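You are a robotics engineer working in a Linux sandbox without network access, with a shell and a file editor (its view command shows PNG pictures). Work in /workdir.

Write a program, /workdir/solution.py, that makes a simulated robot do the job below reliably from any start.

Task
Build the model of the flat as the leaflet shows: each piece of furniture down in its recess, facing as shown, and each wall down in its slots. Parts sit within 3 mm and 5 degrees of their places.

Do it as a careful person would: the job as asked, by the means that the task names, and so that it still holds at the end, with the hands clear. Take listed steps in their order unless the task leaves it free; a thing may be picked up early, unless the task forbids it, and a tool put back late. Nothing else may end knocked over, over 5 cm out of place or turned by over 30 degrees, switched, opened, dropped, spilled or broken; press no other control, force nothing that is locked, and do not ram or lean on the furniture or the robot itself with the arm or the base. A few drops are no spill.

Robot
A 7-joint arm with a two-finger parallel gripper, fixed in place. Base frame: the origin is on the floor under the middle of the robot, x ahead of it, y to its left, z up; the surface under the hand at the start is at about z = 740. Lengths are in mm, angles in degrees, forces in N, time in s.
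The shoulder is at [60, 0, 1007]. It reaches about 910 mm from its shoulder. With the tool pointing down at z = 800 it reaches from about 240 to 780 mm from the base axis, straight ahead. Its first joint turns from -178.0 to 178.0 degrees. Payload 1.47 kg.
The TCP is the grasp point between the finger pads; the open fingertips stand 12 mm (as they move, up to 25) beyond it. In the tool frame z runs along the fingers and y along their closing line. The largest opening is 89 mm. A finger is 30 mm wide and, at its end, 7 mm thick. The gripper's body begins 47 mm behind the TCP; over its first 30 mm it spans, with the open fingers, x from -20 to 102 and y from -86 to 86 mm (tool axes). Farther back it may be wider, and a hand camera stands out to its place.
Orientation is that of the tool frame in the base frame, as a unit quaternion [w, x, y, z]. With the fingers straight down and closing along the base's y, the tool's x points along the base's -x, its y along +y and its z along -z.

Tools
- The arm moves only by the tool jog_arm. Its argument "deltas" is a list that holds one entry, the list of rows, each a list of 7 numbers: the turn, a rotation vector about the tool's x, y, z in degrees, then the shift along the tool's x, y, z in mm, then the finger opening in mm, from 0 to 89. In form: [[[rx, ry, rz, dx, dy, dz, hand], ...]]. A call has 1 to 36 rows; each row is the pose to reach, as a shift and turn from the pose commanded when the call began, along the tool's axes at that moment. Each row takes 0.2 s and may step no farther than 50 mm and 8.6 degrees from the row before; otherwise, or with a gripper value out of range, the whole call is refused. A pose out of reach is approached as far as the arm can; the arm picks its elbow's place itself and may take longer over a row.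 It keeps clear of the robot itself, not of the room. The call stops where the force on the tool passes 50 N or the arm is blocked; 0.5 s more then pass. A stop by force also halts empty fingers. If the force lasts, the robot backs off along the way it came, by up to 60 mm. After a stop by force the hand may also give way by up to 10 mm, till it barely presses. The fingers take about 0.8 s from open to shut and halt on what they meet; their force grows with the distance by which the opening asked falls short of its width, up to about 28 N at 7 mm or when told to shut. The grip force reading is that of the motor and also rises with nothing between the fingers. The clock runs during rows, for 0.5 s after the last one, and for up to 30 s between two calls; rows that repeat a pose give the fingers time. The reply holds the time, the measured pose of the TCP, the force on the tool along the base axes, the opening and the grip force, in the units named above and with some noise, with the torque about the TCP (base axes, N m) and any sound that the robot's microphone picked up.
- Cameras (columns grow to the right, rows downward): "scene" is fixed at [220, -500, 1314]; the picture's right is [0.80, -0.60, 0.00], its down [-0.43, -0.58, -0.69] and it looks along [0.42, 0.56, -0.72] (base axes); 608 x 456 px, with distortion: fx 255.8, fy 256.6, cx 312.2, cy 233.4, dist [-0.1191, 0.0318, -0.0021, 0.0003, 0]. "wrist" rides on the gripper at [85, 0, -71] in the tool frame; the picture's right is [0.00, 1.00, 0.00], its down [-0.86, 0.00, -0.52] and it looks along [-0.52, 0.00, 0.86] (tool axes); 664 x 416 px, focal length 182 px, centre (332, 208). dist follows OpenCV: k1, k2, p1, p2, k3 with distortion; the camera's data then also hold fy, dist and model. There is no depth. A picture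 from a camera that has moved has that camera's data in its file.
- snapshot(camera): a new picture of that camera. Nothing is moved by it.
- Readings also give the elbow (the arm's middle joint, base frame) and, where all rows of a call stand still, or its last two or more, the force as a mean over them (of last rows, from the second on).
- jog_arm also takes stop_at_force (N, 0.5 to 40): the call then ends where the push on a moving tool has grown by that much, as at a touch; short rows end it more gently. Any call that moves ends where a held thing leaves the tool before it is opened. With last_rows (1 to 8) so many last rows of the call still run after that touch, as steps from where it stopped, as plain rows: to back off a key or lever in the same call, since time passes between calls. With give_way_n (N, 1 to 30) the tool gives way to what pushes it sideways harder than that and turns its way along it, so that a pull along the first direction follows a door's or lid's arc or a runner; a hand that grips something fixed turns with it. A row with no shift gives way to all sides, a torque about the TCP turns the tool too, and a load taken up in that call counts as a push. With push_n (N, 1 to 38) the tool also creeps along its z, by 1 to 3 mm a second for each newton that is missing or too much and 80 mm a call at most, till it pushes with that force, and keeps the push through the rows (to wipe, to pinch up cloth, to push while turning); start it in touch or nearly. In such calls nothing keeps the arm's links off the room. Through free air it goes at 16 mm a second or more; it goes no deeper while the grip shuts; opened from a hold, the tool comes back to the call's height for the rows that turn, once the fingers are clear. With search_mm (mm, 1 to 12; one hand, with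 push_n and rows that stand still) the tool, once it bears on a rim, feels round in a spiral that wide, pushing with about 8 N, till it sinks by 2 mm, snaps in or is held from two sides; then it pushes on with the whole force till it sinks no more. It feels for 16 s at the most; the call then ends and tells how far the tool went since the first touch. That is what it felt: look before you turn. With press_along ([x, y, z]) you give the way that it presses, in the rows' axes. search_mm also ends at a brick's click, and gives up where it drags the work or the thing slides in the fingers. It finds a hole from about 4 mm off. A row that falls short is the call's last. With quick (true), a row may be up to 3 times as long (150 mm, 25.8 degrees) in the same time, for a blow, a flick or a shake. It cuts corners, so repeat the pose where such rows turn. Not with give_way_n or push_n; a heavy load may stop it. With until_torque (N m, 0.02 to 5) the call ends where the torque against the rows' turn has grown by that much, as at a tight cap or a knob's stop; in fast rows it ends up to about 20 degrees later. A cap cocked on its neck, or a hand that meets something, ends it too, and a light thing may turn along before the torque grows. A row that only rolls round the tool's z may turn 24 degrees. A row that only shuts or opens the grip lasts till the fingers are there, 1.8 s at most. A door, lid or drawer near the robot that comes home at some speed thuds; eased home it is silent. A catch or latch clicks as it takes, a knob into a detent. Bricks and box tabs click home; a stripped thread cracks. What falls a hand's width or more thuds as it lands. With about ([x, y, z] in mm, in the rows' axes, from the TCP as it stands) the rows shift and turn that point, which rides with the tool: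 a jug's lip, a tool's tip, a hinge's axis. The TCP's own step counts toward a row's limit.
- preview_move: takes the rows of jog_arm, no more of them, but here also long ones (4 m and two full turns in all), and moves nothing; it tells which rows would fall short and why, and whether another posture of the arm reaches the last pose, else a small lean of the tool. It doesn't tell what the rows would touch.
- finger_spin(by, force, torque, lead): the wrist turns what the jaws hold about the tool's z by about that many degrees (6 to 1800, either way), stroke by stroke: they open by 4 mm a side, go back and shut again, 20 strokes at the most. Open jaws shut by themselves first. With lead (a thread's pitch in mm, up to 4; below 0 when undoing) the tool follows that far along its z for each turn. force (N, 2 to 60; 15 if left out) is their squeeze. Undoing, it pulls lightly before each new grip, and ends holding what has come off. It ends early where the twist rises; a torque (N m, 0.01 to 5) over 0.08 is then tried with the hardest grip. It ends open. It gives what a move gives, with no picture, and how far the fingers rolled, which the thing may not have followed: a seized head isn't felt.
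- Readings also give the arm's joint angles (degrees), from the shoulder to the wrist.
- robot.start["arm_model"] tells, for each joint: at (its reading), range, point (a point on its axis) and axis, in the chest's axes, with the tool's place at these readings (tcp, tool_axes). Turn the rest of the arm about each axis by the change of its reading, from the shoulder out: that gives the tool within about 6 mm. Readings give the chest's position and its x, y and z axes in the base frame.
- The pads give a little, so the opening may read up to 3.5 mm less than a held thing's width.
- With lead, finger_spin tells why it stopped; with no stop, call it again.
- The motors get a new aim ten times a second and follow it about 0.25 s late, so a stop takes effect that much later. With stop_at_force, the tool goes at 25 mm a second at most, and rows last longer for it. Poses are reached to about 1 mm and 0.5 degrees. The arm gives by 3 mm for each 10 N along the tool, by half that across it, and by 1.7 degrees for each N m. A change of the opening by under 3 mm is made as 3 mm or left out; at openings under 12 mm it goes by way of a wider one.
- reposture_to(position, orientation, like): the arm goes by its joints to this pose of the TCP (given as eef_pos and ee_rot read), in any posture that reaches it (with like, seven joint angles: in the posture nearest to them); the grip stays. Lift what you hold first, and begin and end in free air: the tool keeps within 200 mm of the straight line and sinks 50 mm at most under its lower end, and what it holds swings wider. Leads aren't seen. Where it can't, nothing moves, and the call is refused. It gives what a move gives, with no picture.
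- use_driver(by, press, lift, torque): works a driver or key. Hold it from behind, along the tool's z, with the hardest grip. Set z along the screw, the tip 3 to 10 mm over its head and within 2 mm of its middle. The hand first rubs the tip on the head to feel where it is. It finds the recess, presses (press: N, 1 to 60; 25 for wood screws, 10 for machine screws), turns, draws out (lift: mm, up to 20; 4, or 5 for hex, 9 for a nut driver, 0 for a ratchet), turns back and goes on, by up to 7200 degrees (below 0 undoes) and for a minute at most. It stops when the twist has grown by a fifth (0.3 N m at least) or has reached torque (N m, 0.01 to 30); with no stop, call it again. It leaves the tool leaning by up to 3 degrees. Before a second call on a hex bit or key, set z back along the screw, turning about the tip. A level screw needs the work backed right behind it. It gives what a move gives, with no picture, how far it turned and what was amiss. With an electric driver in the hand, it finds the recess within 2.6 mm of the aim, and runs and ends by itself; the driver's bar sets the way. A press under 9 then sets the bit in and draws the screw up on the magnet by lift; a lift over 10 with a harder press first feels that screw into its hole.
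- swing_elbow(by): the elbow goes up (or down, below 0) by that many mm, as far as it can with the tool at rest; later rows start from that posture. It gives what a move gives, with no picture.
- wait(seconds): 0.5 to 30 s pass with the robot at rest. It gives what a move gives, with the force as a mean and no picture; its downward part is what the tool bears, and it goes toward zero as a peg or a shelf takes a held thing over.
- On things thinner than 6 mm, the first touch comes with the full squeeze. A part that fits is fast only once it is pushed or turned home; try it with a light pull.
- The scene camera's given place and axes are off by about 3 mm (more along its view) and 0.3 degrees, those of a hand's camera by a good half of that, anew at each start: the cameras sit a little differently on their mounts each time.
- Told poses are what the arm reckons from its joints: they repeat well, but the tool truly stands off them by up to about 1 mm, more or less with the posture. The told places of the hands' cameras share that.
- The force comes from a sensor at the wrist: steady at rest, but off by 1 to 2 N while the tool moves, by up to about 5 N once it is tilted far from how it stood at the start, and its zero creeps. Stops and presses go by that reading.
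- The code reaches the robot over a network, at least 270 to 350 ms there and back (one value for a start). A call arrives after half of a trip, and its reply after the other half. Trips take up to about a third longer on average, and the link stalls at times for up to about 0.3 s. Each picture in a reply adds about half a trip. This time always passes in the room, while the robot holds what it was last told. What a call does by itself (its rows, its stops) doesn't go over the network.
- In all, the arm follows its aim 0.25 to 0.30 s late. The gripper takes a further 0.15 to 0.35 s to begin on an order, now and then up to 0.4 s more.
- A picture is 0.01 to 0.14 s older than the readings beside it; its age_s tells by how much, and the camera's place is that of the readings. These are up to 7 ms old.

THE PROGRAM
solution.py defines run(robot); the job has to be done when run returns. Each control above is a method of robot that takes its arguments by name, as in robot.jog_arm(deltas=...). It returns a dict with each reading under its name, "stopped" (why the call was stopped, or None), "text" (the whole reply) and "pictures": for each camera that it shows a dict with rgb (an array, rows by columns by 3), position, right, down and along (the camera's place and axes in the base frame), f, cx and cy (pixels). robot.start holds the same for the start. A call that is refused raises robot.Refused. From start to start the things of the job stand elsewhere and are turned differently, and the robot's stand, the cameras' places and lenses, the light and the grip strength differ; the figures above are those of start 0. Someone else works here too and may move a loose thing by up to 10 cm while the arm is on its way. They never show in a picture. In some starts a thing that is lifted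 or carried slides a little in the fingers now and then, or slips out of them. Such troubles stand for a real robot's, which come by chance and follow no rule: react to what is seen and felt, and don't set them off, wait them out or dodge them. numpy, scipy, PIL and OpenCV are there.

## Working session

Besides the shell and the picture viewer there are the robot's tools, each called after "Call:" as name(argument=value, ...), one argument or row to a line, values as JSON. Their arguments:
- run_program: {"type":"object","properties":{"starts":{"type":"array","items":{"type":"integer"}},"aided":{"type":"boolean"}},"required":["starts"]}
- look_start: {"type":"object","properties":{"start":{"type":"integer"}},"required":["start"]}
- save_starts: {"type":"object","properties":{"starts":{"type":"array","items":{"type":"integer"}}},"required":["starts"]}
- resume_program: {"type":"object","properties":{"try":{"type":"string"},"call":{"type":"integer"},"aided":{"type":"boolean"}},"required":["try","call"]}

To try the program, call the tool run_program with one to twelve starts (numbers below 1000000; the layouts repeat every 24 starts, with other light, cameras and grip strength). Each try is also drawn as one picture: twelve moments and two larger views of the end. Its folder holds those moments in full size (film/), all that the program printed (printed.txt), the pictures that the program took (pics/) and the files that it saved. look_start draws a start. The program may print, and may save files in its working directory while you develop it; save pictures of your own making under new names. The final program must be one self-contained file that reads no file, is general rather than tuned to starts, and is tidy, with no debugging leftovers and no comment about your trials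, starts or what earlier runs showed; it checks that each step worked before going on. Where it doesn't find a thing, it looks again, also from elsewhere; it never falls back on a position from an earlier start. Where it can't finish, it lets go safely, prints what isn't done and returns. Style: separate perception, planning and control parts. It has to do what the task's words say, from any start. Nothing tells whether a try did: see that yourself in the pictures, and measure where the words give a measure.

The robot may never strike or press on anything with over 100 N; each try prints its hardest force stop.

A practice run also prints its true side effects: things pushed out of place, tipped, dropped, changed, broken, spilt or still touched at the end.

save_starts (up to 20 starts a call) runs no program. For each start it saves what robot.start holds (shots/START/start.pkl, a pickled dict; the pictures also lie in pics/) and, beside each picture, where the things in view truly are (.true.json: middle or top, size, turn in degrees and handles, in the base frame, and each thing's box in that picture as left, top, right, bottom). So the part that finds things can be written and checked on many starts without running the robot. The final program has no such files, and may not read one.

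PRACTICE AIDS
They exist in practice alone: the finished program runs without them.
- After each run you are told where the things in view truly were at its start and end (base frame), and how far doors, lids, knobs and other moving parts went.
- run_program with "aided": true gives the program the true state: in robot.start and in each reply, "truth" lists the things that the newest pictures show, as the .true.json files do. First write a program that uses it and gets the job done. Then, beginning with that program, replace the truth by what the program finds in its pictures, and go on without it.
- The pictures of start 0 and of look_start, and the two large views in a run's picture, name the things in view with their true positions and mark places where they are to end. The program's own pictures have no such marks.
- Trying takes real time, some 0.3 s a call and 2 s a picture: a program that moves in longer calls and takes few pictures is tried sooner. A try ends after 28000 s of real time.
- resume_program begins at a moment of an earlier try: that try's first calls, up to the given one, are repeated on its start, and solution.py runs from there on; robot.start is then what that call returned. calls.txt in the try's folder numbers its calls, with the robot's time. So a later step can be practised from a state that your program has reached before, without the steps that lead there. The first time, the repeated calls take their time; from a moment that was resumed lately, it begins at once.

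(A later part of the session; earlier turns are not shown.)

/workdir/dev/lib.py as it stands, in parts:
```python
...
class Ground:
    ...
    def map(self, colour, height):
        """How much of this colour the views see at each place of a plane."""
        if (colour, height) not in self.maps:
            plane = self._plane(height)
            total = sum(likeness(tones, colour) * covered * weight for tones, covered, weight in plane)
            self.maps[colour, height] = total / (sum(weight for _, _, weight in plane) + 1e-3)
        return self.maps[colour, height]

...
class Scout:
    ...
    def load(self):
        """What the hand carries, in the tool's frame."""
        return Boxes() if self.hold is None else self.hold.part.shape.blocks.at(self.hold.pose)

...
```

```bash
cd /workdir; cat > /tmp/seq.py <<'E'
import re,json,glob,numpy as np,sys
run='runs/069_start129'
L=[l.split() for l in open(run+'/calls.txt')]
snaps=[(int(l[0]),float(l[1])) for l in L if l[3]=='snapshot']
fs=sorted(glob.glob(run+'/pics/*.json'),key=lambda f:int(f.split('/')[-1].split('_')[0]))[2:]
print(len(snaps),len(fs))
rows=[]
for (c,t),f in zip(snaps,fs):
    j=json.load(open(f)); p=np.array(j['position']);a=np.array(j['along'])
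    hit=p+a*(760-p[2])/a[2]
    rows.append((c,t,f[:-5]+'.png',p,hit))
if __name__=='__main__':
    a,b=map(float,sys.argv[1:3])
    for c,t,f,p,hit in rows:
        if a<=t<=b: print(c,t,f.split('/')[-1],np.round(p),np.round(hit[:2]))
E
python3 /tmp/seq.py 900 2300
```

```text
1003 1003
473 914.7 524_wrist.png [ 390. -144. 1012.] [ 703. -143.]
476 920.7 527_wrist.png [769. 309. 969.] [649. 269.]
478 923.2 529_wrist.png [749. 302. 954.] [638. 264.]
481 928.3 532_wrist.png [749. 303. 923.] [655. 271.]
483 930.8 534_wrist.png [749. 302. 968.] [630. 262.]
487 937.9 538_wrist.png [ 677. -208. 1053.] [ 501. -207.]
491 945.9 542_wrist.png [ 677. -207.  951.] [ 562. -206.]
499 959.7 551_wrist.png [ 677. -203.  949.] [ 563. -203.]
504 968.2 556_wrist.png [ 677. -203.  949.] [ 563. -203.]
515 986.6 567_wrist.png [ 675. -202.  949.] [ 561. -203.]
526 1004.9 579_wrist.png [ 678. -204.  948.] [ 565. -203.]
544 1034.2 597_wrist.png [ 676. -204.  950.] [ 561. -204.]
549 1042.7 602_wrist.png [ 677. -201.  948.] [ 564. -201.]
561 1065.9 615_wrist.png [ 569. -310. 1034.] [567. -71.]
564 1069.9 618_wrist.png [756. 347. 969.] [636. 307.]
566 1072.6 620_wrist.png [715. 333. 954.] [603. 296.]
569 1077.8 623_wrist.png [715. 333. 924.] [621. 302.]
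571 1080.2 625_wrist.png [715. 332. 969.] [595. 293.]
574 1083.6 628_wrist.png [ 655.  104. 1013.] [502. 103.]
577 1089.1 631_wrist.png [655. 103. 950.] [539. 103.]
585 1105.9 639_wrist.png [ 569.  210. 1033.] [567. -30.]
588 1110.7 642_wrist.png [502. 305. 969.] [381. 265.]
591 1115.7 646_wrist.png [701. 369. 954.] [589. 332.]
594 1121.5 649_wrist.png [700. 370. 913.] [612. 340.]
596 1124.0 651_wrist.png [700. 369. 958.] [586. 331.]
604 1137.8 659_wrist.png [ 638.  181. 1042.] [552. 329.]
608 1146.6 663_wrist.png [ 565.   99. 1042.] [400.  55.]
612 1160.3 667_wrist.png [ 583.  103. 1088.] [441. 350.]
615 1165.4 670_wrist.png [ 568.  349. 1030.] [451. 144.]
619 1172.3 674_wrist.png [ 355.  240. 1016.] [396. 240.]
630 1228.9 686_wrist.png [ 475.  383. 1042.] [309. 339.]
632 1231.8 688_wrist.png [ 395.  283. 1042.] [229. 240.]
635 1241.6 691_wrist.png [ 551.   92. 1015.] [391. 366.]
638 1246.1 694_wrist.png [ 532.  343. 1040.] [409. 131.]
641 1251.0 697_wrist.png [ 306.  234. 1015.] [623. 233.]
647 1294.1 704_wrist.png [188. 361. 717.] [458. 258.]
660 1326.2 717_wrist.png [ 510.   51. 1068.] [ 646. -181.]
663 1333.4 720_wrist.png [ 510. -151. 1068.] [644.  83.]
665 1336.0 722_wrist.png [ 548. -125. 1085.] [600.  65.]
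668 1343.2 725_wrist.png [ 590. -240.  992.] [489. -63.]
671 1348.1 728_wrist.png [589. -97. 992.] [ 488. -272.]
674 1355.3 732_wrist.png [ 441. -169.  976.] [ 708. -168.]
678 1365.2 736_wrist.png [ 585.  116. 1042.] [464. 237.]
682 1373.3 740_wrist.png [ 754.  357. 1098.] [688. 357.]
684 1375.4 742_wrist.png [ 754.  357. 1098.] [688. 357.]
687 1381.7 745_wrist.png [ 596.  357. 1040.] [942. 357.]
694 1422.7 752_wrist.png [ 721.  208. 1148.] [647. 184.]
705 1447.1 764_wrist.png [ 510.   51. 1068.] [ 644. -181.]
708 1454.3 767_wrist.png [ 510. -150. 1068.] [645.  83.]
710 1456.8 769_wrist.png [ 548. -125. 1085.] [599.  64.]
714 1468.8 773_wrist.png [ 586.  116. 1042.] [465. 237.]
718 1476.8 777_wrist.png [ 770.  361. 1098.] [705. 343.]
720 1478.8 779_wrist.png [ 770.  361. 1098.] [705. 343.]
723 1484.8 782_wrist.png [ 610.  362. 1040.] [958. 362.]
727 1506.7 787_wrist.png [ 540.  -23. 1015.] [611. -91.]
731 1514.3 791_wrist.png [ 523.  292. 1037.] [757. 229.]
735 1522.6 795_wrist.png [ 796. -113. 1016.] [ 726. -182.]
738 1525.9 798_wrist.png [ 736. -330. 1015.] [ 640. -356.]
741 1529.7 801_wrist.png [ 694. -528. 1018.] [ 650. -502.]
744 1533.2 804_wrist.png [ 495. -557. 1015.] [ 425. -486.]
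747 1536.3 807_wrist.png [ 539. -381. 1004.] [ 410. -307.]
750 1540.2 810_wrist.png [ 456. -160. 1015.] [ 361. -134.]
753 1552.3 813_wrist.png [ 706.   36. 1075.] [606. 416.]
757 1559.5 817_wrist.png [ 724.  255. 1119.] [570. 102.]
761 1567.3 821_wrist.png [ 500.  196. 1075.] [891. 194.]
772 1619.0 833_wrist.png [ 590.  126. 1043.] [420. 127.]
776 1626.8 837_wrist.png [ 703.    8. 1086.] [599. 400.]
783 1643.0 844_wrist.png [ 575.  143. 1042.] [575. -29.]
787 1649.9 848_wrist.png [ 688.  141. 1084.] [704.  79.]
791 1657.1 852_wrist.png [ 627.  364. 1035.] [717.  35.]
795 1663.4 856_wrist.png [ 465.  206. 1086.] [871. 207.]
802 1701.1 864_wrist.png [ 708.  252. 1181.] [646. 181.]
826 1743.6 888_wrist.png [ 511.   52. 1068.] [ 644. -182.]
829 1750.8 891_wrist.png [ 510. -150. 1068.] [645.  82.]
831 1753.3 893_wrist.png [ 548. -125. 1085.] [599.  65.]
834 1760.3 896_wrist.png [ 590. -240.  992.] [488. -64.]
837 1765.3 899_wrist.png [590. -97. 992.] [ 489. -272.]
840 1772.4 902_wrist.png [ 442. -168.  976.] [ 709. -168.]
843 1778.8 906_wrist.png [ 592. -253. 1084.] [452.  -8.]
846 1783.7 909_wrist.png [ 592.  -34. 1084.] [ 451. -278.]
849 1791.2 913_wrist.png [ 379. -142. 1069.] [ 427. -144.]
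852 1796.7 916_wrist.png [ 582.  140. 1042.] [497.  -7.]
856 1804.6 920_wrist.png [ 707.  -58. 1050.] [580. 163.]
860 1811.9 924_wrist.png [ 733.  141. 1051.] [553. -39.]
864 1819.2 928_wrist.png [ 486.   95. 1026.] [802.   9.]
867 1837.4 931_wrist.png [ 540.  -22. 1015.] [610. -92.]
871 1845.0 935_wrist.png [ 524.  292. 1037.] [757. 229.]
875 1853.3 939_wrist.png [ 796. -112. 1016.] [ 726. -182.]
878 1856.5 942_wrist.png [ 736. -330. 1015.] [ 640. -355.]
881 1860.2 945_wrist.png [ 694. -528. 1018.] [ 649. -502.]
884 1863.9 948_wrist.png [ 495. -557. 1015.] [ 426. -488.]
887 1867.3 951_wrist.png [ 538. -381. 1005.] [ 411. -307.]
890 1871.1 954_wrist.png [ 456. -160. 1015.] [ 361. -134.]
893 1883.5 958_wrist.png [ 711.   32. 1075.] [610. 407.]
897 1890.8 962_wrist.png [ 729.  250. 1119.] [575.  96.]
901 1898.7 966_wrist.png [ 505.  190. 1075.] [897. 190.]
912 1951.8 977_wrist.png [ 586.  132. 1042.] [437.  47.]
916 1959.2 981_wrist.png [ 705.  -50. 1051.] [578. 171.]
919 1964.3 984_wrist.png [ 685.  132. 1070.] [590. -29.]
923 1970.7 989_wrist.png [ 568.  102. 1069.] [730.   8.]
926 1987.2 992_wrist.png [ 541.  -22. 1015.] [610. -92.]
930 1994.7 996_wrist.png [ 524.  292. 1037.] [757. 228.]
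934 2003.3 1000_wrist.png [ 796. -112. 1015.] [ 727. -182.]
937 2006.4 1003_wrist.png [ 736. -330. 1015.] [ 640. -356.]
940 2011.8 1006_wrist.png [ 693. -528. 1018.] [ 650. -502.]
943 2015.3 1009_wrist.png [ 496. -557. 1015.] [ 425. -488.]
946 2018.5 1012_wrist.png [ 538. -380. 1004.] [ 411. -306.]
949 2022.3 1015_wrist.png [ 456. -159. 1015.] [ 361. -135.]
952 2034.5 1018_wrist.png [ 706.   26. 1075.] [605. 406.]
956 2041.9 1022_wrist.png [ 723.  245. 1123.] [568.  91.]
960 2049.6 1026_wrist.png [ 500.  185. 1076.] [890. 185.]
964 2076.2 1031_wrist.png [ 819. -406. 1002.] [ 853. -425.]
968 2086.2 1035_wrist.png [ 497.  478. 1015.] [428. 409.]
971 2090.4 1038_wrist.png [ 714.  450. 1018.] [663. 450.]
975 2096.6 1042_wrist.png [ 795.  259. 1160.] [788. 259.]
979 2103.4 1046_wrist.png [ 480.   50. 1004.] [332.  51.]
983 2110.0 1050_wrist.png [ 754.    9. 1017.] [727. -87.]
986 2114.1 1053_wrist.png [ 584. -608. 1018.] [ 540. -582.]
989 2119.2 1056_wrist.png [ 625. -440. 1015.] [ 531. -414.]
992 2136.6 1059_wrist.png [ 686.   37. 1055.] [592. 391.]
996 2144.9 1063_wrist.png [ 677.  253. 1104.] [526.  -8.]
1000 2152.2 1067_wrist.png [ 480.  196. 1055.] [845. 196.]
1004 2177.0 1071_wrist.png [ 561.  135. 1043.] [681.  16.]
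1008 2187.2 1076_wrist.png [ 803.  347. 1073.] [749. 317.]
1010 2189.3 1078_wrist.png [ 803.  347. 1073.] [749. 317.]
1013 2195.0 1081_wrist.png [ 602.  350. 1066.] [980. 349.]
1017 2216.1 1085_wrist.png [ 541.  -22. 1015.] [611. -91.]
1021 2223.5 1089_wrist.png [ 524.  292. 1037.] [758. 230.]
1025 2233.6 1093_wrist.png [ 796. -112. 1015.] [ 726. -182.]
1028 2236.8 1096_wrist.png [ 736. -330. 1015.] [ 639. -356.]
1031 2240.7 1099_wrist.png [ 694. -528. 1018.] [ 649. -503.]
1034 2244.3 1102_wrist.png [ 496. -557. 1015.] [ 425. -488.]
1037 2249.1 1105_wrist.png [ 539. -381. 1004.] [ 410. -307.]
1040 2252.9 1108_wrist.png [ 456. -159. 1015.] [ 360. -135.]
1043 2264.8 1111_wrist.png [ 706.   42. 1075.] [604. 421.]
1047 2271.9 1115_wrist.png [ 737.  242. 1119.] [549. 134.]
1050 2276.9 1118_wrist.png [ 514.  200. 1086.] [564. 201.]
```

```bash
cd /workdir; cat > /tmp/mont.py <<'E'
import sys,glob
from PIL import Image, ImageDraw
run=sys.argv[1]; ids=sys.argv[2:]
W,H=664,416
n=len(ids); cols=3; rows=(n+cols-1)//cols
M=Image.new('RGB',(W*cols,H*rows),'white')
for i,k in enumerate(ids):
    im=Image.open(f'{run}/pics/{int(k):03d}_wrist.png').convert('RGB')
    ImageDraw.Draw(im).text((5,5),k,fill='red')
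    M.paste(im,((i%cols)*W,(i//cols)*H))
M.save('/tmp/m.png')
E
python3 /tmp/mont.py runs/069_start129 651 659 667 674 686 688 697 704 717 736 742 752; sed -n 594,712p runs/069_start129/calls.txt | awk '{printf "%s:%s:%s ", $1,$2,substr($4,1,3)}'
```

```text
594:1121.5:sna 595:1123.6:jog 596:1124.0:sna 597:1125.7:jog 598:1127.5:rep 599:1129.2:jog 600:1131.4:jog 601:1133.9:jog 602:1136.0:rep 603:1137.5:jog 604:1137.8:sna 605:1140.0:jog 606:1143.7:rep 607:1146.3:jog 608:1146.6:sna 609:1156.1:jog 610:1158.8:rep 611:1159.9:jog 612:1160.3:sna 613:1163.6:rep 614:1165.1:jog 615:1165.4:sna 616:1167.0:jog 617:1170.3:rep 618:1172.0:jog 619:1172.3:sna 620:1204.4:jog 621:1208.9:rep 622:1211.0:jog 623:1214.7:jog 624:1220.4:jog 625:1221.9:jog 626:1224.1:jog 627:1225.8:jog 628:1227.5:rep 629:1228.6:jog 630:1228.9:sna 631:1231.5:jog 632:1231.8:sna 633:1239.3:rep 634:1241.2:jog 635:1241.6:sna 636:1244.7:rep 637:1245.8:jog 638:1246.1:sna 639:1249.6:rep 640:1250.7:jog 641:1251.0:sna 642:1283.7:jog 643:1286.7:rep 644:1288.4:jog 645:1291.4:jog 646:1293.7:jog 647:1294.1:sna 648:1296.2:jog 649:1299.1:jog 650:1303.0:rep 651:1305.9:rep 652:1308.3:jog 653:1312.8:jog 654:1314.3:jog 655:1316.5:jog 656:1318.2:jog 657:1320.7:jog 658:1324.2:rep 659:1325.9:jog 660:1326.2:sna 661:1331.9:rep 662:1333.0:jog 663:1333.4:sna 664:1335.6:jog 665:1336.0:sna 666:1341.8:rep 667:1342.9:jog 668:1343.2:sna 669:1346.7:rep 670:1347.8:jog 671:1348.1:sna 672:1353.8:rep 673:1355.0:jog 674:1355.3:sna 675:1360.2:jog 676:1363.2:rep 677:1364.9:jog 678:1365.2:sna 679:1368.8:jog 680:1370.9:rep 681:1373.0:jog 682:1373.3:sna 683:1375.0:jog 684:1375.4:sna 685:1380.3:rep 686:1381.4:jog 687:1381.7:sna 688:1409.7:jog 689:1411.9:jog 690:1415.8:rep 691:1417.1:jog 692:1420.2:jog 693:1422.3:jog 694:1422.7:sna 695:1424.7:jog 696:1426.0:jog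 697:1427.6:jog 698:1432.1:jog 699:1435.2:jog 700:1437.1:jog 701:1439.0:jog 702:1441.5:jog 703:1445.0:rep 704:1446.7:jog 705:1447.1:sna 706:1452.7:rep 707:1453.9:jog 708:1454.3:sna 709:1456.5:jog 710:1456.8:sna 711:1463.2:jog 712:1465.8:rep 
```

View /tmp/m.png

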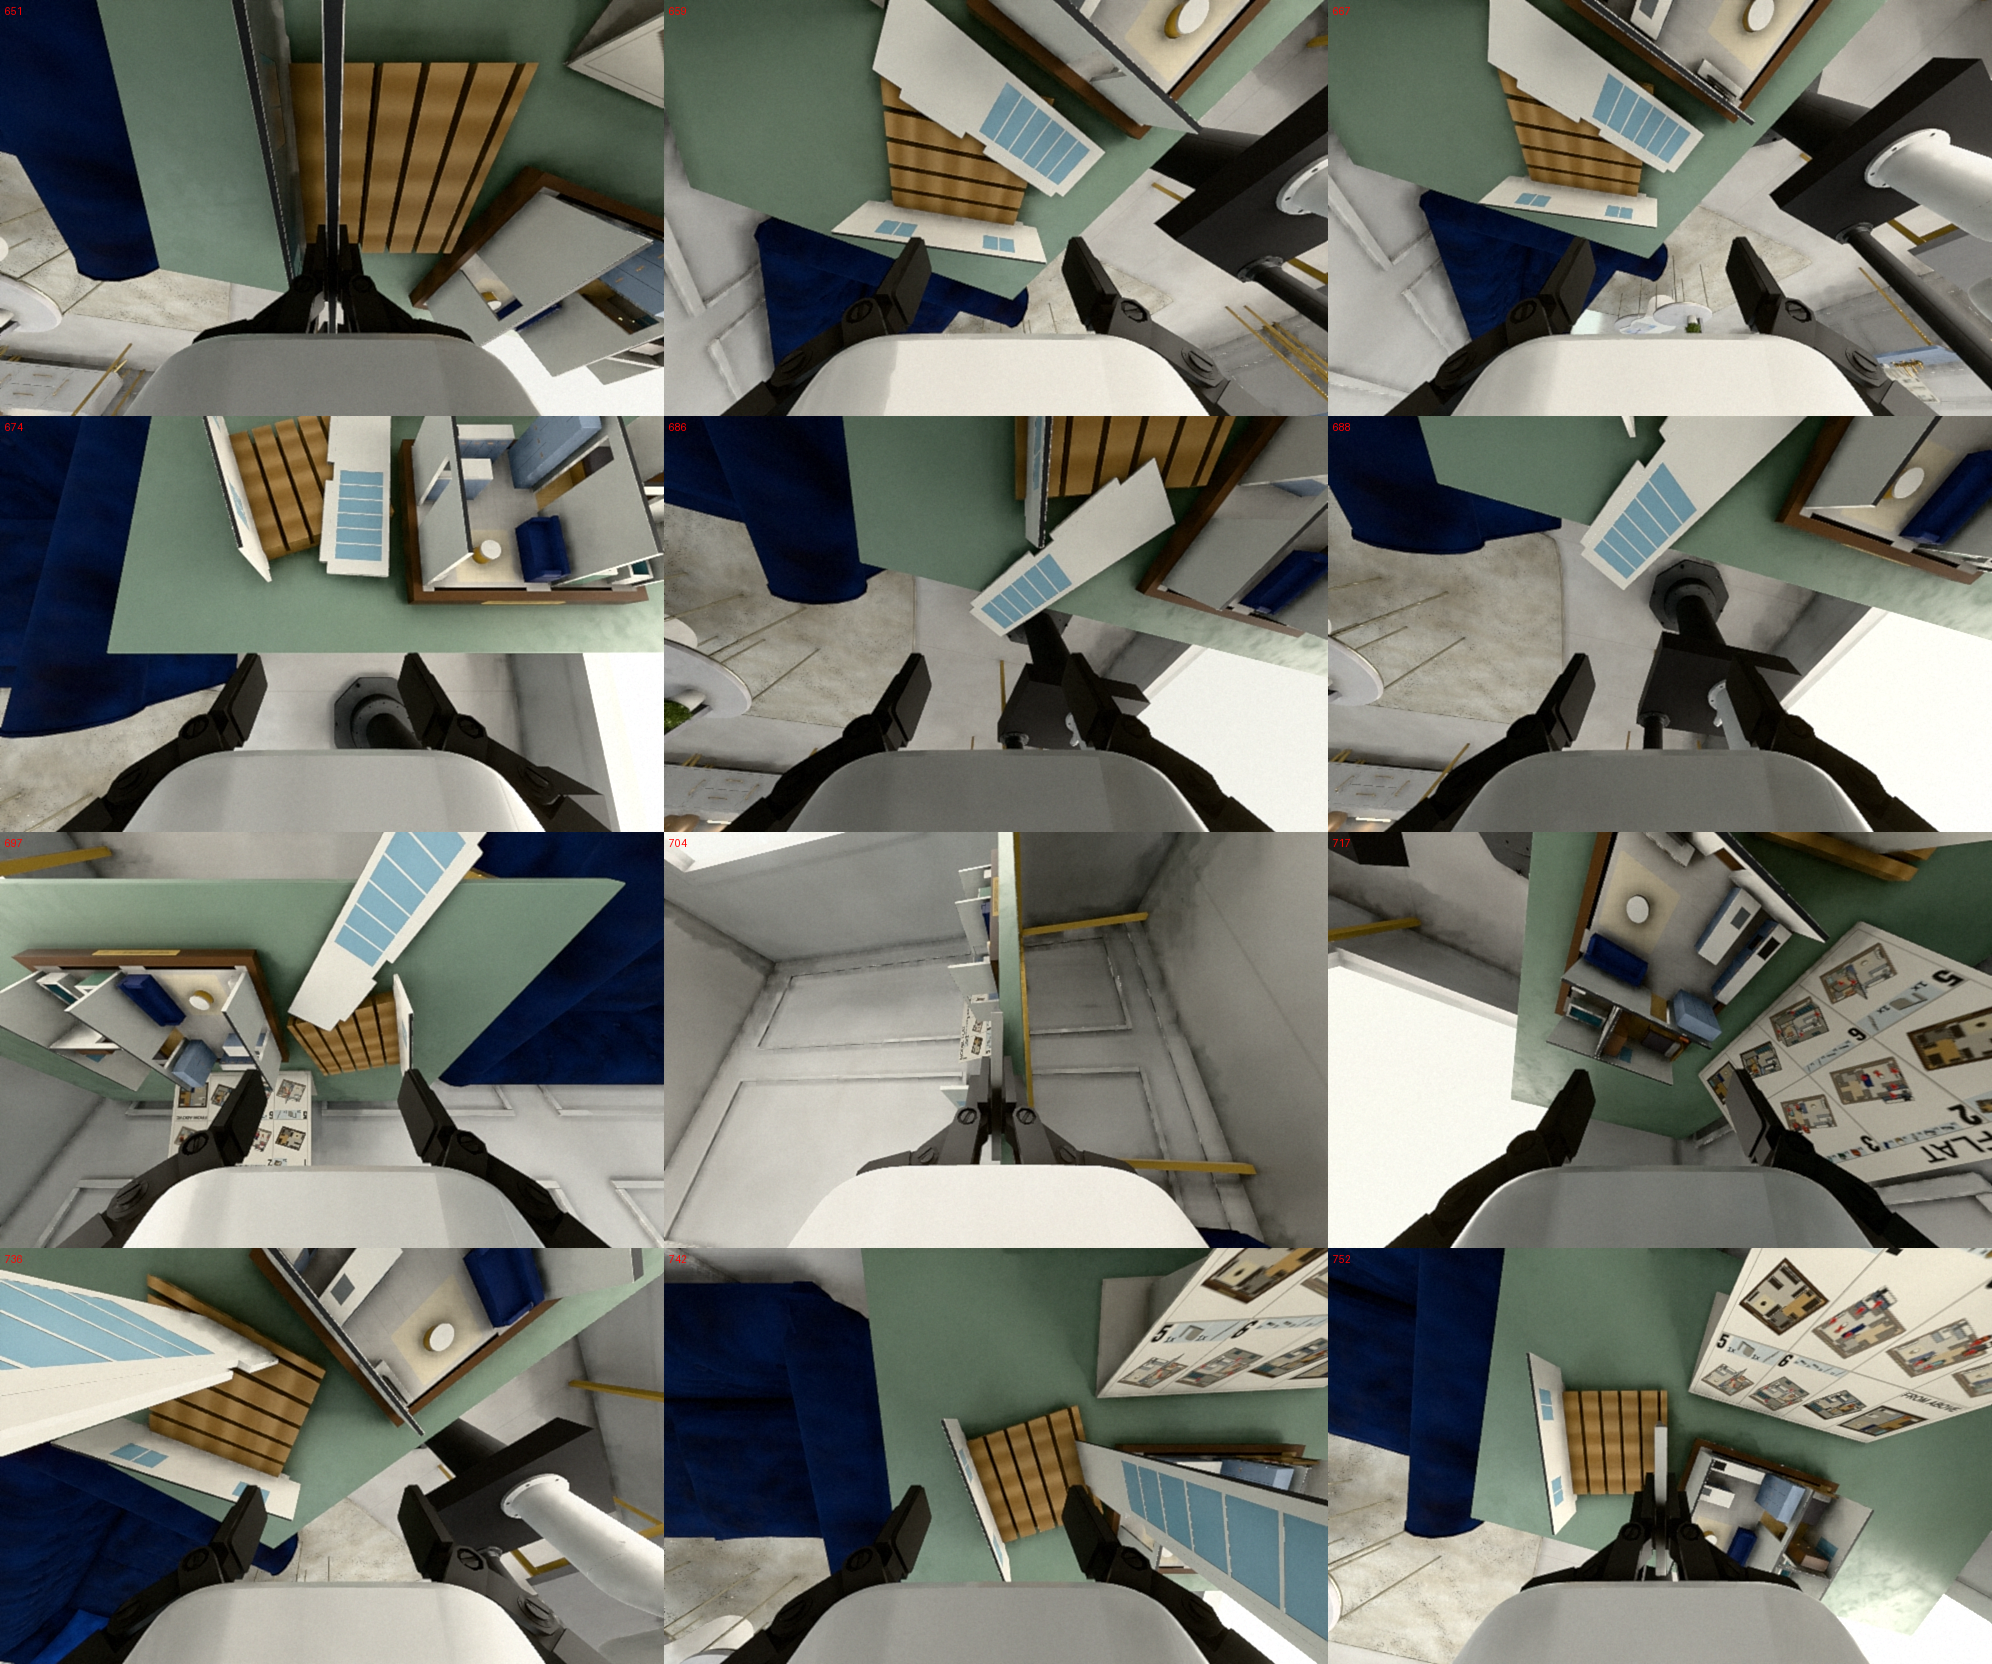

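```bash
cd /workdir; python3 /tmp/mont.py runs/069_start129 773 779 782 791 813 821 833 848 856 864 888 916; sed -n 712,830p runs/069_start129/calls.txt | awk '{printf "%s:%s:%s ", $1,$2,substr($4,1,3)}'
```

```text
712:1465.8:rep 713:1468.4:jog 714:1468.8:sna 715:1472.4:jog 716:1474.5:rep 717:1476.5:jog 718:1476.8:sna 719:1478.4:jog 720:1478.8:sna 721:1483.4:rep 722:1484.5:jog 723:1484.8:sna 724:1501.7:jog 725:1503.7:rep 726:1506.4:jog 727:1506.7:sna 728:1509.7:jog 729:1511.7:rep 730:1514.0:jog 731:1514.3:sna 732:1517.0:jog 733:1519.6:rep 734:1522.3:jog 735:1522.6:sna 736:1524.5:rep 737:1525.5:jog 738:1525.9:sna 739:1528.2:rep 740:1529.4:jog 741:1529.7:sna 742:1531.8:rep 743:1532.9:jog 744:1533.2:sna 745:1534.9:rep 746:1536.0:jog 747:1536.3:sna 748:1538.6:rep 749:1539.8:jog 750:1540.2:sna 751:1550.9:rep 752:1552.0:jog 753:1552.3:sna 754:1554.3:jog 755:1557.5:rep 756:1559.2:jog 757:1559.5:sna 758:1561.5:jog 759:1565.2:rep 760:1566.9:jog 761:1567.3:sna 762:1597.9:jog 763:1599.6:jog 764:1603.7:rep 765:1605.0:jog 766:1608.2:jog 767:1610.3:jog 768:1612.4:jog 769:1614.9:jog 770:1617.2:rep 771:1618.7:jog 772:1619.0:sna 773:1622.6:jog 774:1624.9:rep 775:1626.5:jog 776:1626.8:sna 777:1628.9:jog 778:1633.1:rep 779:1636.1:jog 780:1638.6:jog 781:1640.4:rep 782:1642.6:jog 783:1643.0:sna 784:1646.0:jog 785:1648.2:rep 786:1649.5:jog 787:1649.9:sna 788:1652.5:jog 789:1654.4:rep 790:1656.8:jog 791:1657.1:sna 792:1659.2:jog 793:1661.8:rep 794:1663.1:jog 795:1663.4:sna 796:1688.2:jog 797:1690.3:jog 798:1694.5:rep 799:1696.0:jog 800:1698.7:jog 801:1700.8:jog 802:1701.1:sna 803:1703.2:jog 804:1704.7:jog 805:1706.1:jog 806:1709.5:jog 807:1711.0:jog 808:1712.6:jog 809:1714.1:jog 810:1715.8:jog 811:1717.3:jog 812:1719.0:jog 813:1720.5:jog 814:1722.2:jog 815:1723.9:jog 816:1725.6:jog 817:1727.3:jog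 818:1728.9:jog 819:1730.4:jog 820:1732.1:jog 821:1734.1:jog 822:1735.6:jog 823:1738.3:jog 824:1741.8:rep 825:1743.3:jog 826:1743.6:sna 827:1749.3:rep 828:1750.4:jog 829:1750.8:sna 830:1753.0:jog 
```

View /tmp/m.png

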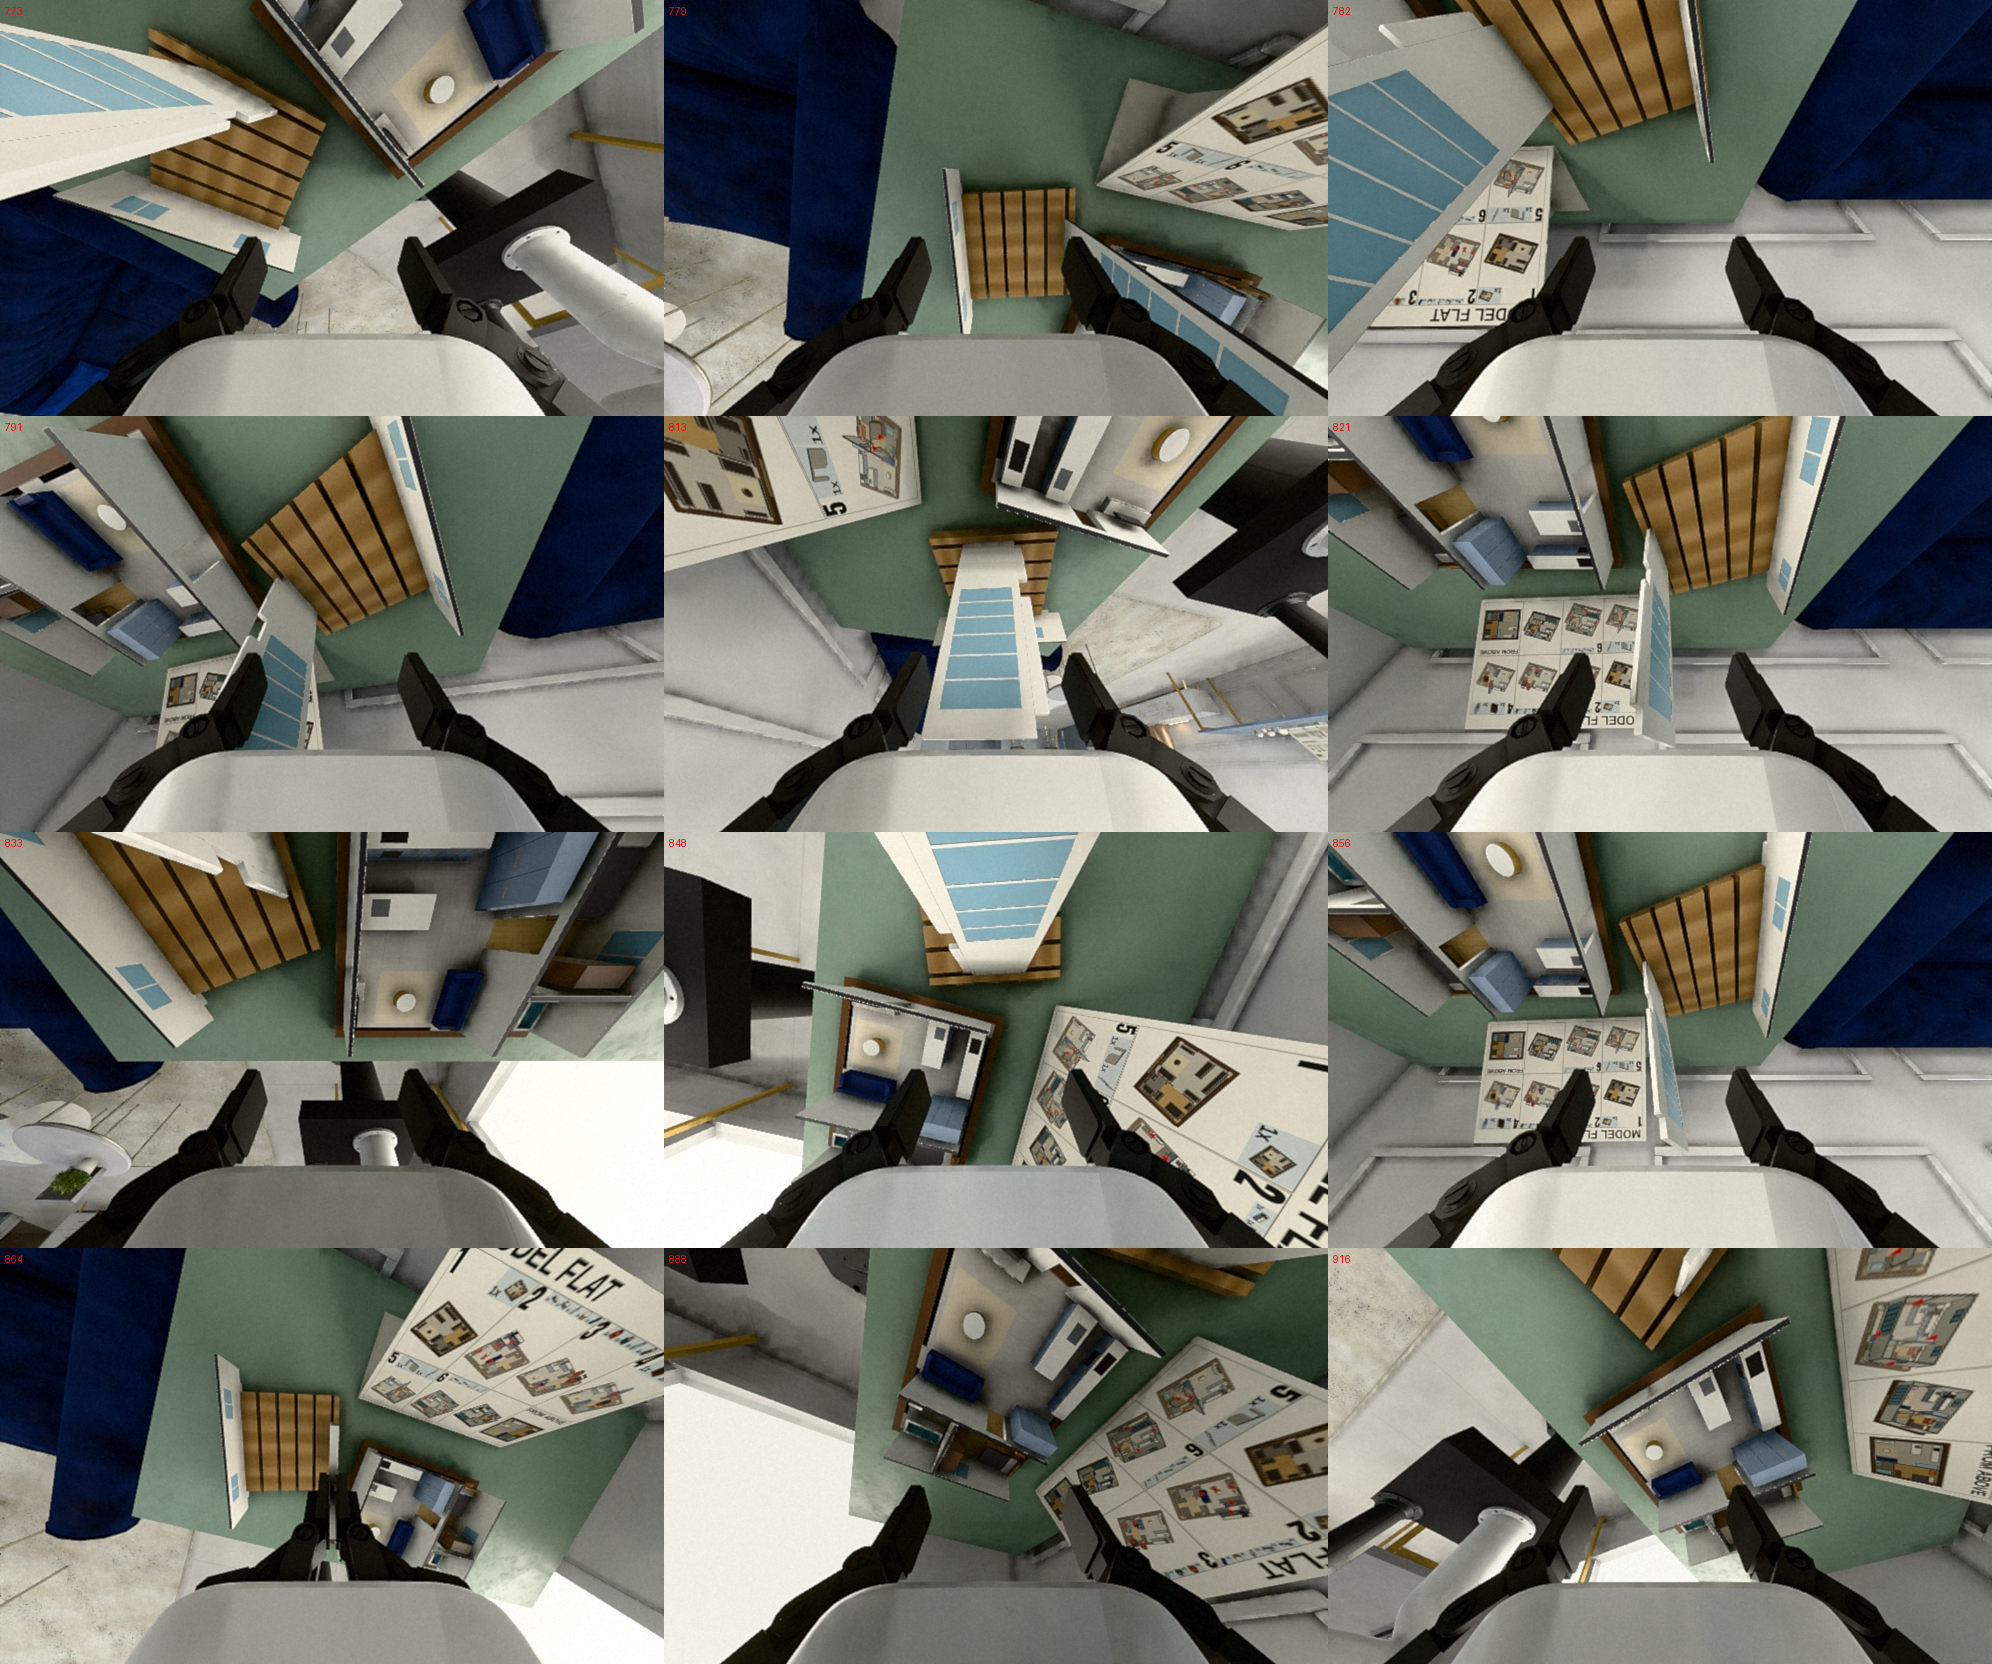

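```bash
cd /workdir; python3 /tmp/seq.py 2270 4300 | awk '{printf "%s %s %s %s%s%s%s%s%s%s | ", $1,$2,substr($3,1,4),$4,$5,$6,$7,$8,$9,$10; if (NR%2==0) print ""}'
```

```text
1003 1003   | 1047 2271.9 1115 [737.242.1119.][549.134.] | 
1050 2276.9 1118 [514.200.1086.][564.201.] | 1057 2320.4 1126 [712.251.1181.][648.182.] | 
1081 2364.3 1150 [511.51.1068.][644.-181.] | 1084 2371.4 1153 [510.-151.1068.][644.84.] | 
1086 2373.9 1155 [548.-126.1085.][599.66.] | 1089 2381.2 1158 [590.-240.993.][488.-65.] | 
1092 2386.2 1161 [590.-97.992.][487.-274.] | 1095 2393.2 1164 [442.-168.976.][708.-168.] | 
1099 2403.2 1168 [586.116.1043.][465.237.] | 1103 2411.5 1172 [770.366.1073.][708.367.] | 
1105 2413.6 1174 [770.366.1073.][708.367.] | 1109 2422.2 1178 [610.367.1015.][925.367.] | 
1116 2467.7 1186 [570.156.1090.][960.290.] | 1132 2509.9 1203 [511.51.1068.][645.-181.] | 
1135 2517.1 1206 [510.-150.1068.][645.82.] | 1137 2519.6 1208 [548.-125.1085.][600.65.] | 
1140 2526.7 1211 [590.-240.993.][488.-63.] | 1143 2531.7 1214 [591.-98.993.][488.-273.] | 
1146 2538.8 1217 [441.-168.975.][710.-169.] | 1150 2548.4 1221 [535.268.1043.][415.388.] | 
1154 2556.8 1225 [699.497.1073.][640.481.] | 1156 2558.8 1227 [699.497.1073.][640.481.] | 
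1160 2567.7 1231 [546.457.1015.][851.537.] | 1164 2590.0 1236 [541.-22.1015.][611.-91.] | 
1168 2595.3 1240 [556.288.1043.][702.202.] | 1172 2601.9 1244 [796.-112.1015.][725.-182.] | 
1175 2606.8 1247 [735.-330.1016.][641.-356.] | 1178 2610.6 1250 [694.-529.1018.][650.-502.] | 
1181 2615.8 1253 [495.-558.1015.][426.-488.] | 1184 2620.6 1256 [539.-380.1005.][411.-306.] | 
1187 2624.6 1259 [456.-159.1015.][362.-133.] | 1190 2636.6 1262 [710.290.1170.][709.429.] | 
1194 2645.6 1266 [647.505.1132.][640.505.] | 1196 2648.4 1268 [541.505.1091.][654.505.] | 
1203 2691.4 1275 [672.360.1149.][599.336.] | 1216 2721.8 1289 [510.52.1068.][645.-180.] | 
1219 2729.7 1292 [510.-150.1068.][646.82.] | 1221 2733.1 1294 [548.-125.1085.][599.65.] | 
1224 2741.2 1297 [590.-240.992.][489.-64.] | 1227 2746.2 1300 [590.-97.992.][488.-273.] | 
1230 2753.3 1303 [441.-168.976.][710.-169.] | 1234 2763.2 1307 [585.116.1043.][465.237.] | 
1238 2771.4 1311 [770.364.1123.][709.329.] | 1240 2773.4 1313 [770.364.1123.][709.329.] | 
1244 2780.0 1317 [640.367.1086.][751.368.] | 1251 2821.2 1324 [570.158.1090.][961.289.] | 
1260 2839.8 1333 [587.118.1042.][439.205.] | 1264 2850.1 1337 [665.19.1086.][770.408.] | 
1268 2859.2 1341 [671.264.1084.][626.309.] | 1272 2866.6 1346 [531.216.1100.][584.216.] | 
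1284 2925.9 1358 [473.201.1042.][326.287.] | 1286 2928.8 1360 [392.101.1043.][245.188.] | 
1289 2935.3 1363 [492.254.1106.][342.514.] | 1292 2940.3 1366 [492.473.1105.][342.210.] | 
1295 2945.1 1369 [266.364.1080.][665.363.] | 1298 2973.3 1372 [558.-12.1015.][583.-107.] | 
1302 2978.7 1376 [555.288.1042.][703.203.] | 1305 2982.9 1379 [796.-113.1015.][726.-182.] | 
1308 2986.3 1382 [736.-330.1015.][640.-355.] | 1311 2990.0 1385 [694.-528.1018.][650.-502.] | 
1314 2993.5 1388 [495.-558.1015.][425.-488.] | 1317 2996.8 1391 [538.-381.1004.][410.-307.] | 
1320 3000.6 1394 [456.-160.1015.][361.-135.] | 1323 3014.2 1397 [776.-84.1054.][687.71.] | 
1326 3019.6 1401 [776.64.1054.][688.-91.] | 1329 3024.0 1404 [625.53.1036.][833.-68.] | 
1335 3060.7 1410 [644.266.813.][718.180.] | 1362 3112.4 1437 [511.51.1068.][645.-181.] | 
1365 3119.5 1440 [511.-151.1068.][644.83.] | 1367 3122.0 1442 [548.-125.1085.][600.64.] | 
1370 3129.5 1445 [590.-240.993.][488.-63.] | 1373 3134.4 1448 [591.-97.992.][488.-273.] | 
1376 3141.6 1451 [441.-169.976.][709.-168.] | 1379 3148.4 1454 [592.-253.1083.][450.-8.] | 
1382 3153.3 1457 [593.-35.1084.][450.-278.] | 1385 3160.8 1461 [379.-144.1069.][427.-143.] | 
1388 3167.5 1464 [453.282.1041.][425.177.] | 1390 3170.0 1466 [386.235.1005.][349.93.] | 
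1393 3186.5 1470 [619.87.1045.][495.302.] | 1396 3191.3 1473 [619.305.1045.][494.90.] | 
1399 3196.5 1476 [430.196.1046.][679.196.] | 1404 3231.4 1481 [500.206.934.][396.206.] | 
1417 3258.4 1494 [510.51.1068.][644.-181.] | 1420 3265.6 1497 [510.-151.1068.][645.84.] | 
1422 3268.5 1499 [548.-126.1085.][599.65.] | 1425 3275.9 1502 [590.-239.993.][489.-65.] | 
1428 3280.8 1505 [590.-96.993.][489.-271.] | 1431 3287.9 1508 [441.-168.976.][709.-170.] | 
1434 3295.9 1511 [438.229.1042.][468.333.] | 1437 3299.6 1514 [326.85.1005.][398.214.] | 
1440 3314.6 1517 [519.97.1066.][384.327.] | 1443 3319.4 1520 [519.315.1066.][386.85.] | 
1446 3324.6 1523 [330.206.1065.][596.206.] | 1451 3357.2 1529 [332.205.933.][438.207.] | 
1475 3396.8 1553 [511.51.1068.][644.-182.] | 1478 3403.9 1556 [511.-151.1068.][644.83.] | 
1480 3406.4 1558 [548.-125.1084.][600.65.] | 1483 3414.2 1561 [590.-240.992.][487.-64.] | 
1486 3419.3 1564 [590.-97.992.][487.-273.] | 1489 3426.5 1567 [441.-169.976.][709.-169.] | 
1492 3433.0 1570 [439.229.1040.][467.334.] | 1495 3436.7 1573 [325.86.1004.][399.213.] | 
1498 3452.7 1576 [544.92.1071.][407.327.] | 1501 3457.6 1579 [544.310.1070.][410.76.] | 
1504 3462.8 1582 [355.201.1071.][626.201.] | 1509 3496.9 1587 [333.205.934.][438.206.] | 
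1534 3539.2 1613 [510.52.1068.][645.-182.] | 1537 3546.4 1616 [510.-150.1069.][644.81.] | 
1539 3549.0 1618 [548.-126.1085.][599.66.] | 1542 3556.4 1621 [590.-241.993.][488.-63.] | 
1545 3561.3 1624 [590.-97.993.][489.-273.] | 1548 3568.6 1627 [441.-168.975.][708.-169.] | 
1551 3575.4 1630 [592.-253.1083.][449.-7.] | 1554 3580.4 1633 [592.-34.1083.][450.-279.] | 
1557 3587.8 1637 [379.-143.1069.][428.-143.] | 1560 3593.2 1640 [461.312.1034.][418.153.] | 
1563 3596.7 1643 [385.190.1015.][336.104.] | 1566 3613.0 1646 [614.101.1086.][472.347.] | 
1569 3618.0 1649 [614.320.1085.][472.75.] | 1572 3623.3 1652 [424.211.1085.][709.211.] | 
1577 3656.8 1657 [332.205.933.][437.206.] | 1600 3695.3 1680 [511.52.1068.][645.-183.] | 
1603 3702.5 1683 [510.-151.1068.][646.82.] | 1605 3705.0 1685 [548.-126.1085.][600.66.] | 
1608 3712.6 1688 [589.-240.993.][489.-63.] | 1611 3717.5 1691 [590.-97.992.][488.-273.] | 
1614 3724.7 1695 [442.-168.976.][708.-169.] | 1617 3732.8 1698 [438.229.1041.][467.334.] | 
1620 3736.7 1701 [325.85.1004.][399.213.] | 1623 3752.4 1704 [454.92.1080.][314.334.] | 
1626 3757.3 1707 [454.310.1081.][315.69.] | 1629 3762.1 1710 [227.201.1055.][592.201.] | 
1634 3796.6 1715 [332.201.933.][437.202.] | 1649 3824.4 1730 [510.52.1068.][645.-180.] | 
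1652 3831.5 1733 [510.-150.1068.][645.83.] | 1654 3834.1 1735 [548.-125.1085.][599.65.] | 
1657 3841.6 1738 [589.-240.992.][488.-64.] | 1660 3846.5 1741 [590.-97.992.][488.-273.] | 
1663 3853.7 1744 [441.-169.976.][709.-168.] | 1666 3861.8 1747 [438.230.1041.][466.334.] | 
1669 3865.5 1750 [325.85.1005.][400.213.] | 1672 3881.4 1753 [519.91.1076.][381.331.] | 
1675 3886.3 1756 [519.310.1075.][380.71.] | 1678 3891.4 1759 [330.201.1076.][606.201.] | 
1683 3925.0 1765 [332.204.933.][437.205.] | 1694 3946.8 1776 [510.51.1068.][645.-181.] | 
1697 3953.9 1779 [511.-150.1068.][645.83.] | 1699 3956.4 1781 [548.-125.1085.][600.65.] | 
1702 3964.1 1784 [590.-240.992.][487.-64.] | 1705 3969.1 1787 [590.-97.993.][488.-273.] | 
1708 3976.2 1790 [441.-169.976.][707.-169.] | 1711 3982.9 1793 [591.-252.1084.][451.-8.] | 
1714 3987.7 1796 [592.-34.1084.][449.-280.] | 1717 3995.1 1800 [379.-143.1069.][427.-144.] | 
1720 4000.4 1803 [460.313.1034.][418.153.] | 1723 4003.8 1806 [385.191.1015.][336.104.] | 
1726 4020.1 1809 [614.102.1086.][472.347.] | 1729 4025.0 1812 [614.319.1086.][471.73.] | 
1732 4030.2 1815 [425.210.1086.][709.210.] | 1737 4065.5 1820 [332.205.934.][438.206.] | 
1762 4109.6 1845 [510.52.1068.][644.-181.] | 1765 4116.8 1848 [511.-151.1068.][645.83.] | 
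1767 4119.4 1850 [549.-126.1085.][599.64.] | 1770 4126.9 1854 [590.-240.993.][488.-65.] | 
1773 4131.8 1857 [590.-97.992.][488.-273.] | 1776 4139.0 1860 [441.-169.976.][708.-169.] | 
1779 4145.4 1863 [438.228.1041.][467.333.] | 1782 4149.1 1866 [324.85.1004.][399.213.] | 
1785 4164.2 1869 [520.97.1070.][383.331.] | 1788 4169.2 1872 [519.315.1070.][382.79.] | 
1791 4174.3 1875 [330.206.1071.][601.206.] | 1796 4207.0 1880 [333.205.933.][437.206.] | 
1820 4249.4 1904 [511.51.1068.][645.-183.] | 1823 4256.6 1907 [510.-151.1068.][644.83.] | 
1825 4259.1 1909 [548.-126.1085.][600.66.] | 1828 4269.8 1912 [475.205.1033.][394.348.] | 
1831 4273.3 1915 [387.78.1004.][348.220.] | 1834 4289.0 1918 [569.102.1061.][437.329.] | 
1837 4293.9 1921 [570.320.1060.][437.93.] | 1840 4299.1 1924 [380.211.1061.][643.211.] | 
```

```bash
cd /workdir; python3 /tmp/mont.py runs/069_start129 1186 1221 1275 1324 1337 1358 1410 1464 1473 1481 1520 1529; sed -n 1108,1134p runs/069_start129/calls.txt | awk '{printf "%s:%s:%s ", $1,$2,substr($4,1,3)}'; echo;  sed -n 1244,1365p runs/069_start129/calls.txt | awk '{printf "%s:%s:%s ", $1,$2,substr($4,1,3)}'
```

```text
1108:2421.8:jog 1109:2422.2:sna 1110:2450.7:jog 1111:2453.3:jog 1112:2460.7:rep 1113:2462.2:jog 1114:2465.3:jog 1115:2467.4:jog 1116:2467.7:sna 1117:2469.9:jog 1118:2471.6:jog 1119:2476.5:jog 1120:2481.0:jog 1121:2485.5:jog 1122:2489.0:jog 1123:2490.5:jog 1124:2492.0:jog 1125:2496.5:jog 1126:2498.0:jog 1127:2499.9:jog 1128:2501.7:jog 1129:2504.2:jog 1130:2507.0:rep 1131:2509.5:jog 1132:2509.9:sna 1133:2515.7:rep 1134:2516.8:jog 
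1244:2780.0:sna 1245:2808.4:jog 1246:2810.7:jog 1247:2814.0:rep 1248:2815.6:jog 1249:2818.7:jog 1250:2820.8:jog 1251:2821.2:sna 1252:2823.2:jog 1253:2824.8:jog 1254:2826.5:jog 1255:2828.4:jog 1256:2830.9:jog 1257:2832.9:jog 1258:2836.6:rep 1259:2839.5:jog 1260:2839.8:sna 1261:2844.7:jog 1262:2847.1:rep 1263:2849.8:jog 1264:2850.1:sna 1265:2853.6:jog 1266:2855.6:rep 1267:2858.9:jog 1268:2859.2:sna 1269:2861.5:jog 1270:2864.3:rep 1271:2866.2:jog 1272:2866.6:sna 1273:2898.6:jog 1274:2900.9:rep 1275:2903.3:jog 1276:2906.5:jog 1277:2914.9:jog 1278:2917.5:jog 1279:2918.8:jog 1280:2920.8:jog 1281:2922.5:jog 1282:2924.4:rep 1283:2925.5:jog 1284:2925.9:sna 1285:2928.4:jog 1286:2928.8:sna 1287:2933.8:rep 1288:2935.0:jog 1289:2935.3:sna 1290:2938.9:rep 1291:2940.0:jog 1292:2940.3:sna 1293:2943.7:rep 1294:2944.8:jog 1295:2945.1:sna 1296:2970.6:rep 1297:2973.0:jog 1298:2973.3:sna 1299:2975.3:jog 1300:2977.2:rep 1301:2978.3:jog 1302:2978.7:sna 1303:2981.4:rep 1304:2982.6:jog 1305:2982.9:sna 1306:2984.8:rep 1307:2985.9:jog 1308:2986.3:sna 1309:2988.5:rep 1310:2989.6:jog 1311:2990.0:sna 1312:2992.1:rep 1313:2993.2:jog 1314:2993.5:sna 1315:2995.4:rep 1316:2996.5:jog 1317:2996.8:sna 1318:2999.2:rep 1319:3000.2:jog 1320:3000.6:sna 1321:3012.8:rep 1322:3013.9:jog 1323:3014.2:sna 1324:3018.0:rep 1325:3019.2:jog 1326:3019.6:sna 1327:3022.6:rep 1328:3023.7:jog 1329:3024.0:sna 1330:3049.3:jog 1331:3053.4:rep 1332:3055.3:jog 1333:3058.3:jog 1334:3060.4:jog 1335:3060.7:sna 1336:3062.8:jog 1337:3066.1:jog 1338:3069.3:rep 1339:3071.6:jog 1340:3073.0:jog 1341:3077.6:jog 1342:3078.9:jog 1343:3080.5:jog 1344:3082.0:jog 1345:3083.5:jog 1346:3085.1:jog 1347:3086.7:jog 1348:3088.1:jog 1349:3089.6:jog 1350:3091.3:jog 1351:3093.1:jog 1352:3094.8:jog 1353:3096.5:jog 1354:3098.0:jog 1355:3099.5:jog 1356:3101.1:jog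 1357:3103.2:jog 1358:3104.8:jog 1359:3107.1:jog 1360:3110.9:rep 1361:3112.0:jog 1362:3112.4:sna 1363:3118.1:rep 1364:3119.2:jog 1365:3119.5:sna 
```

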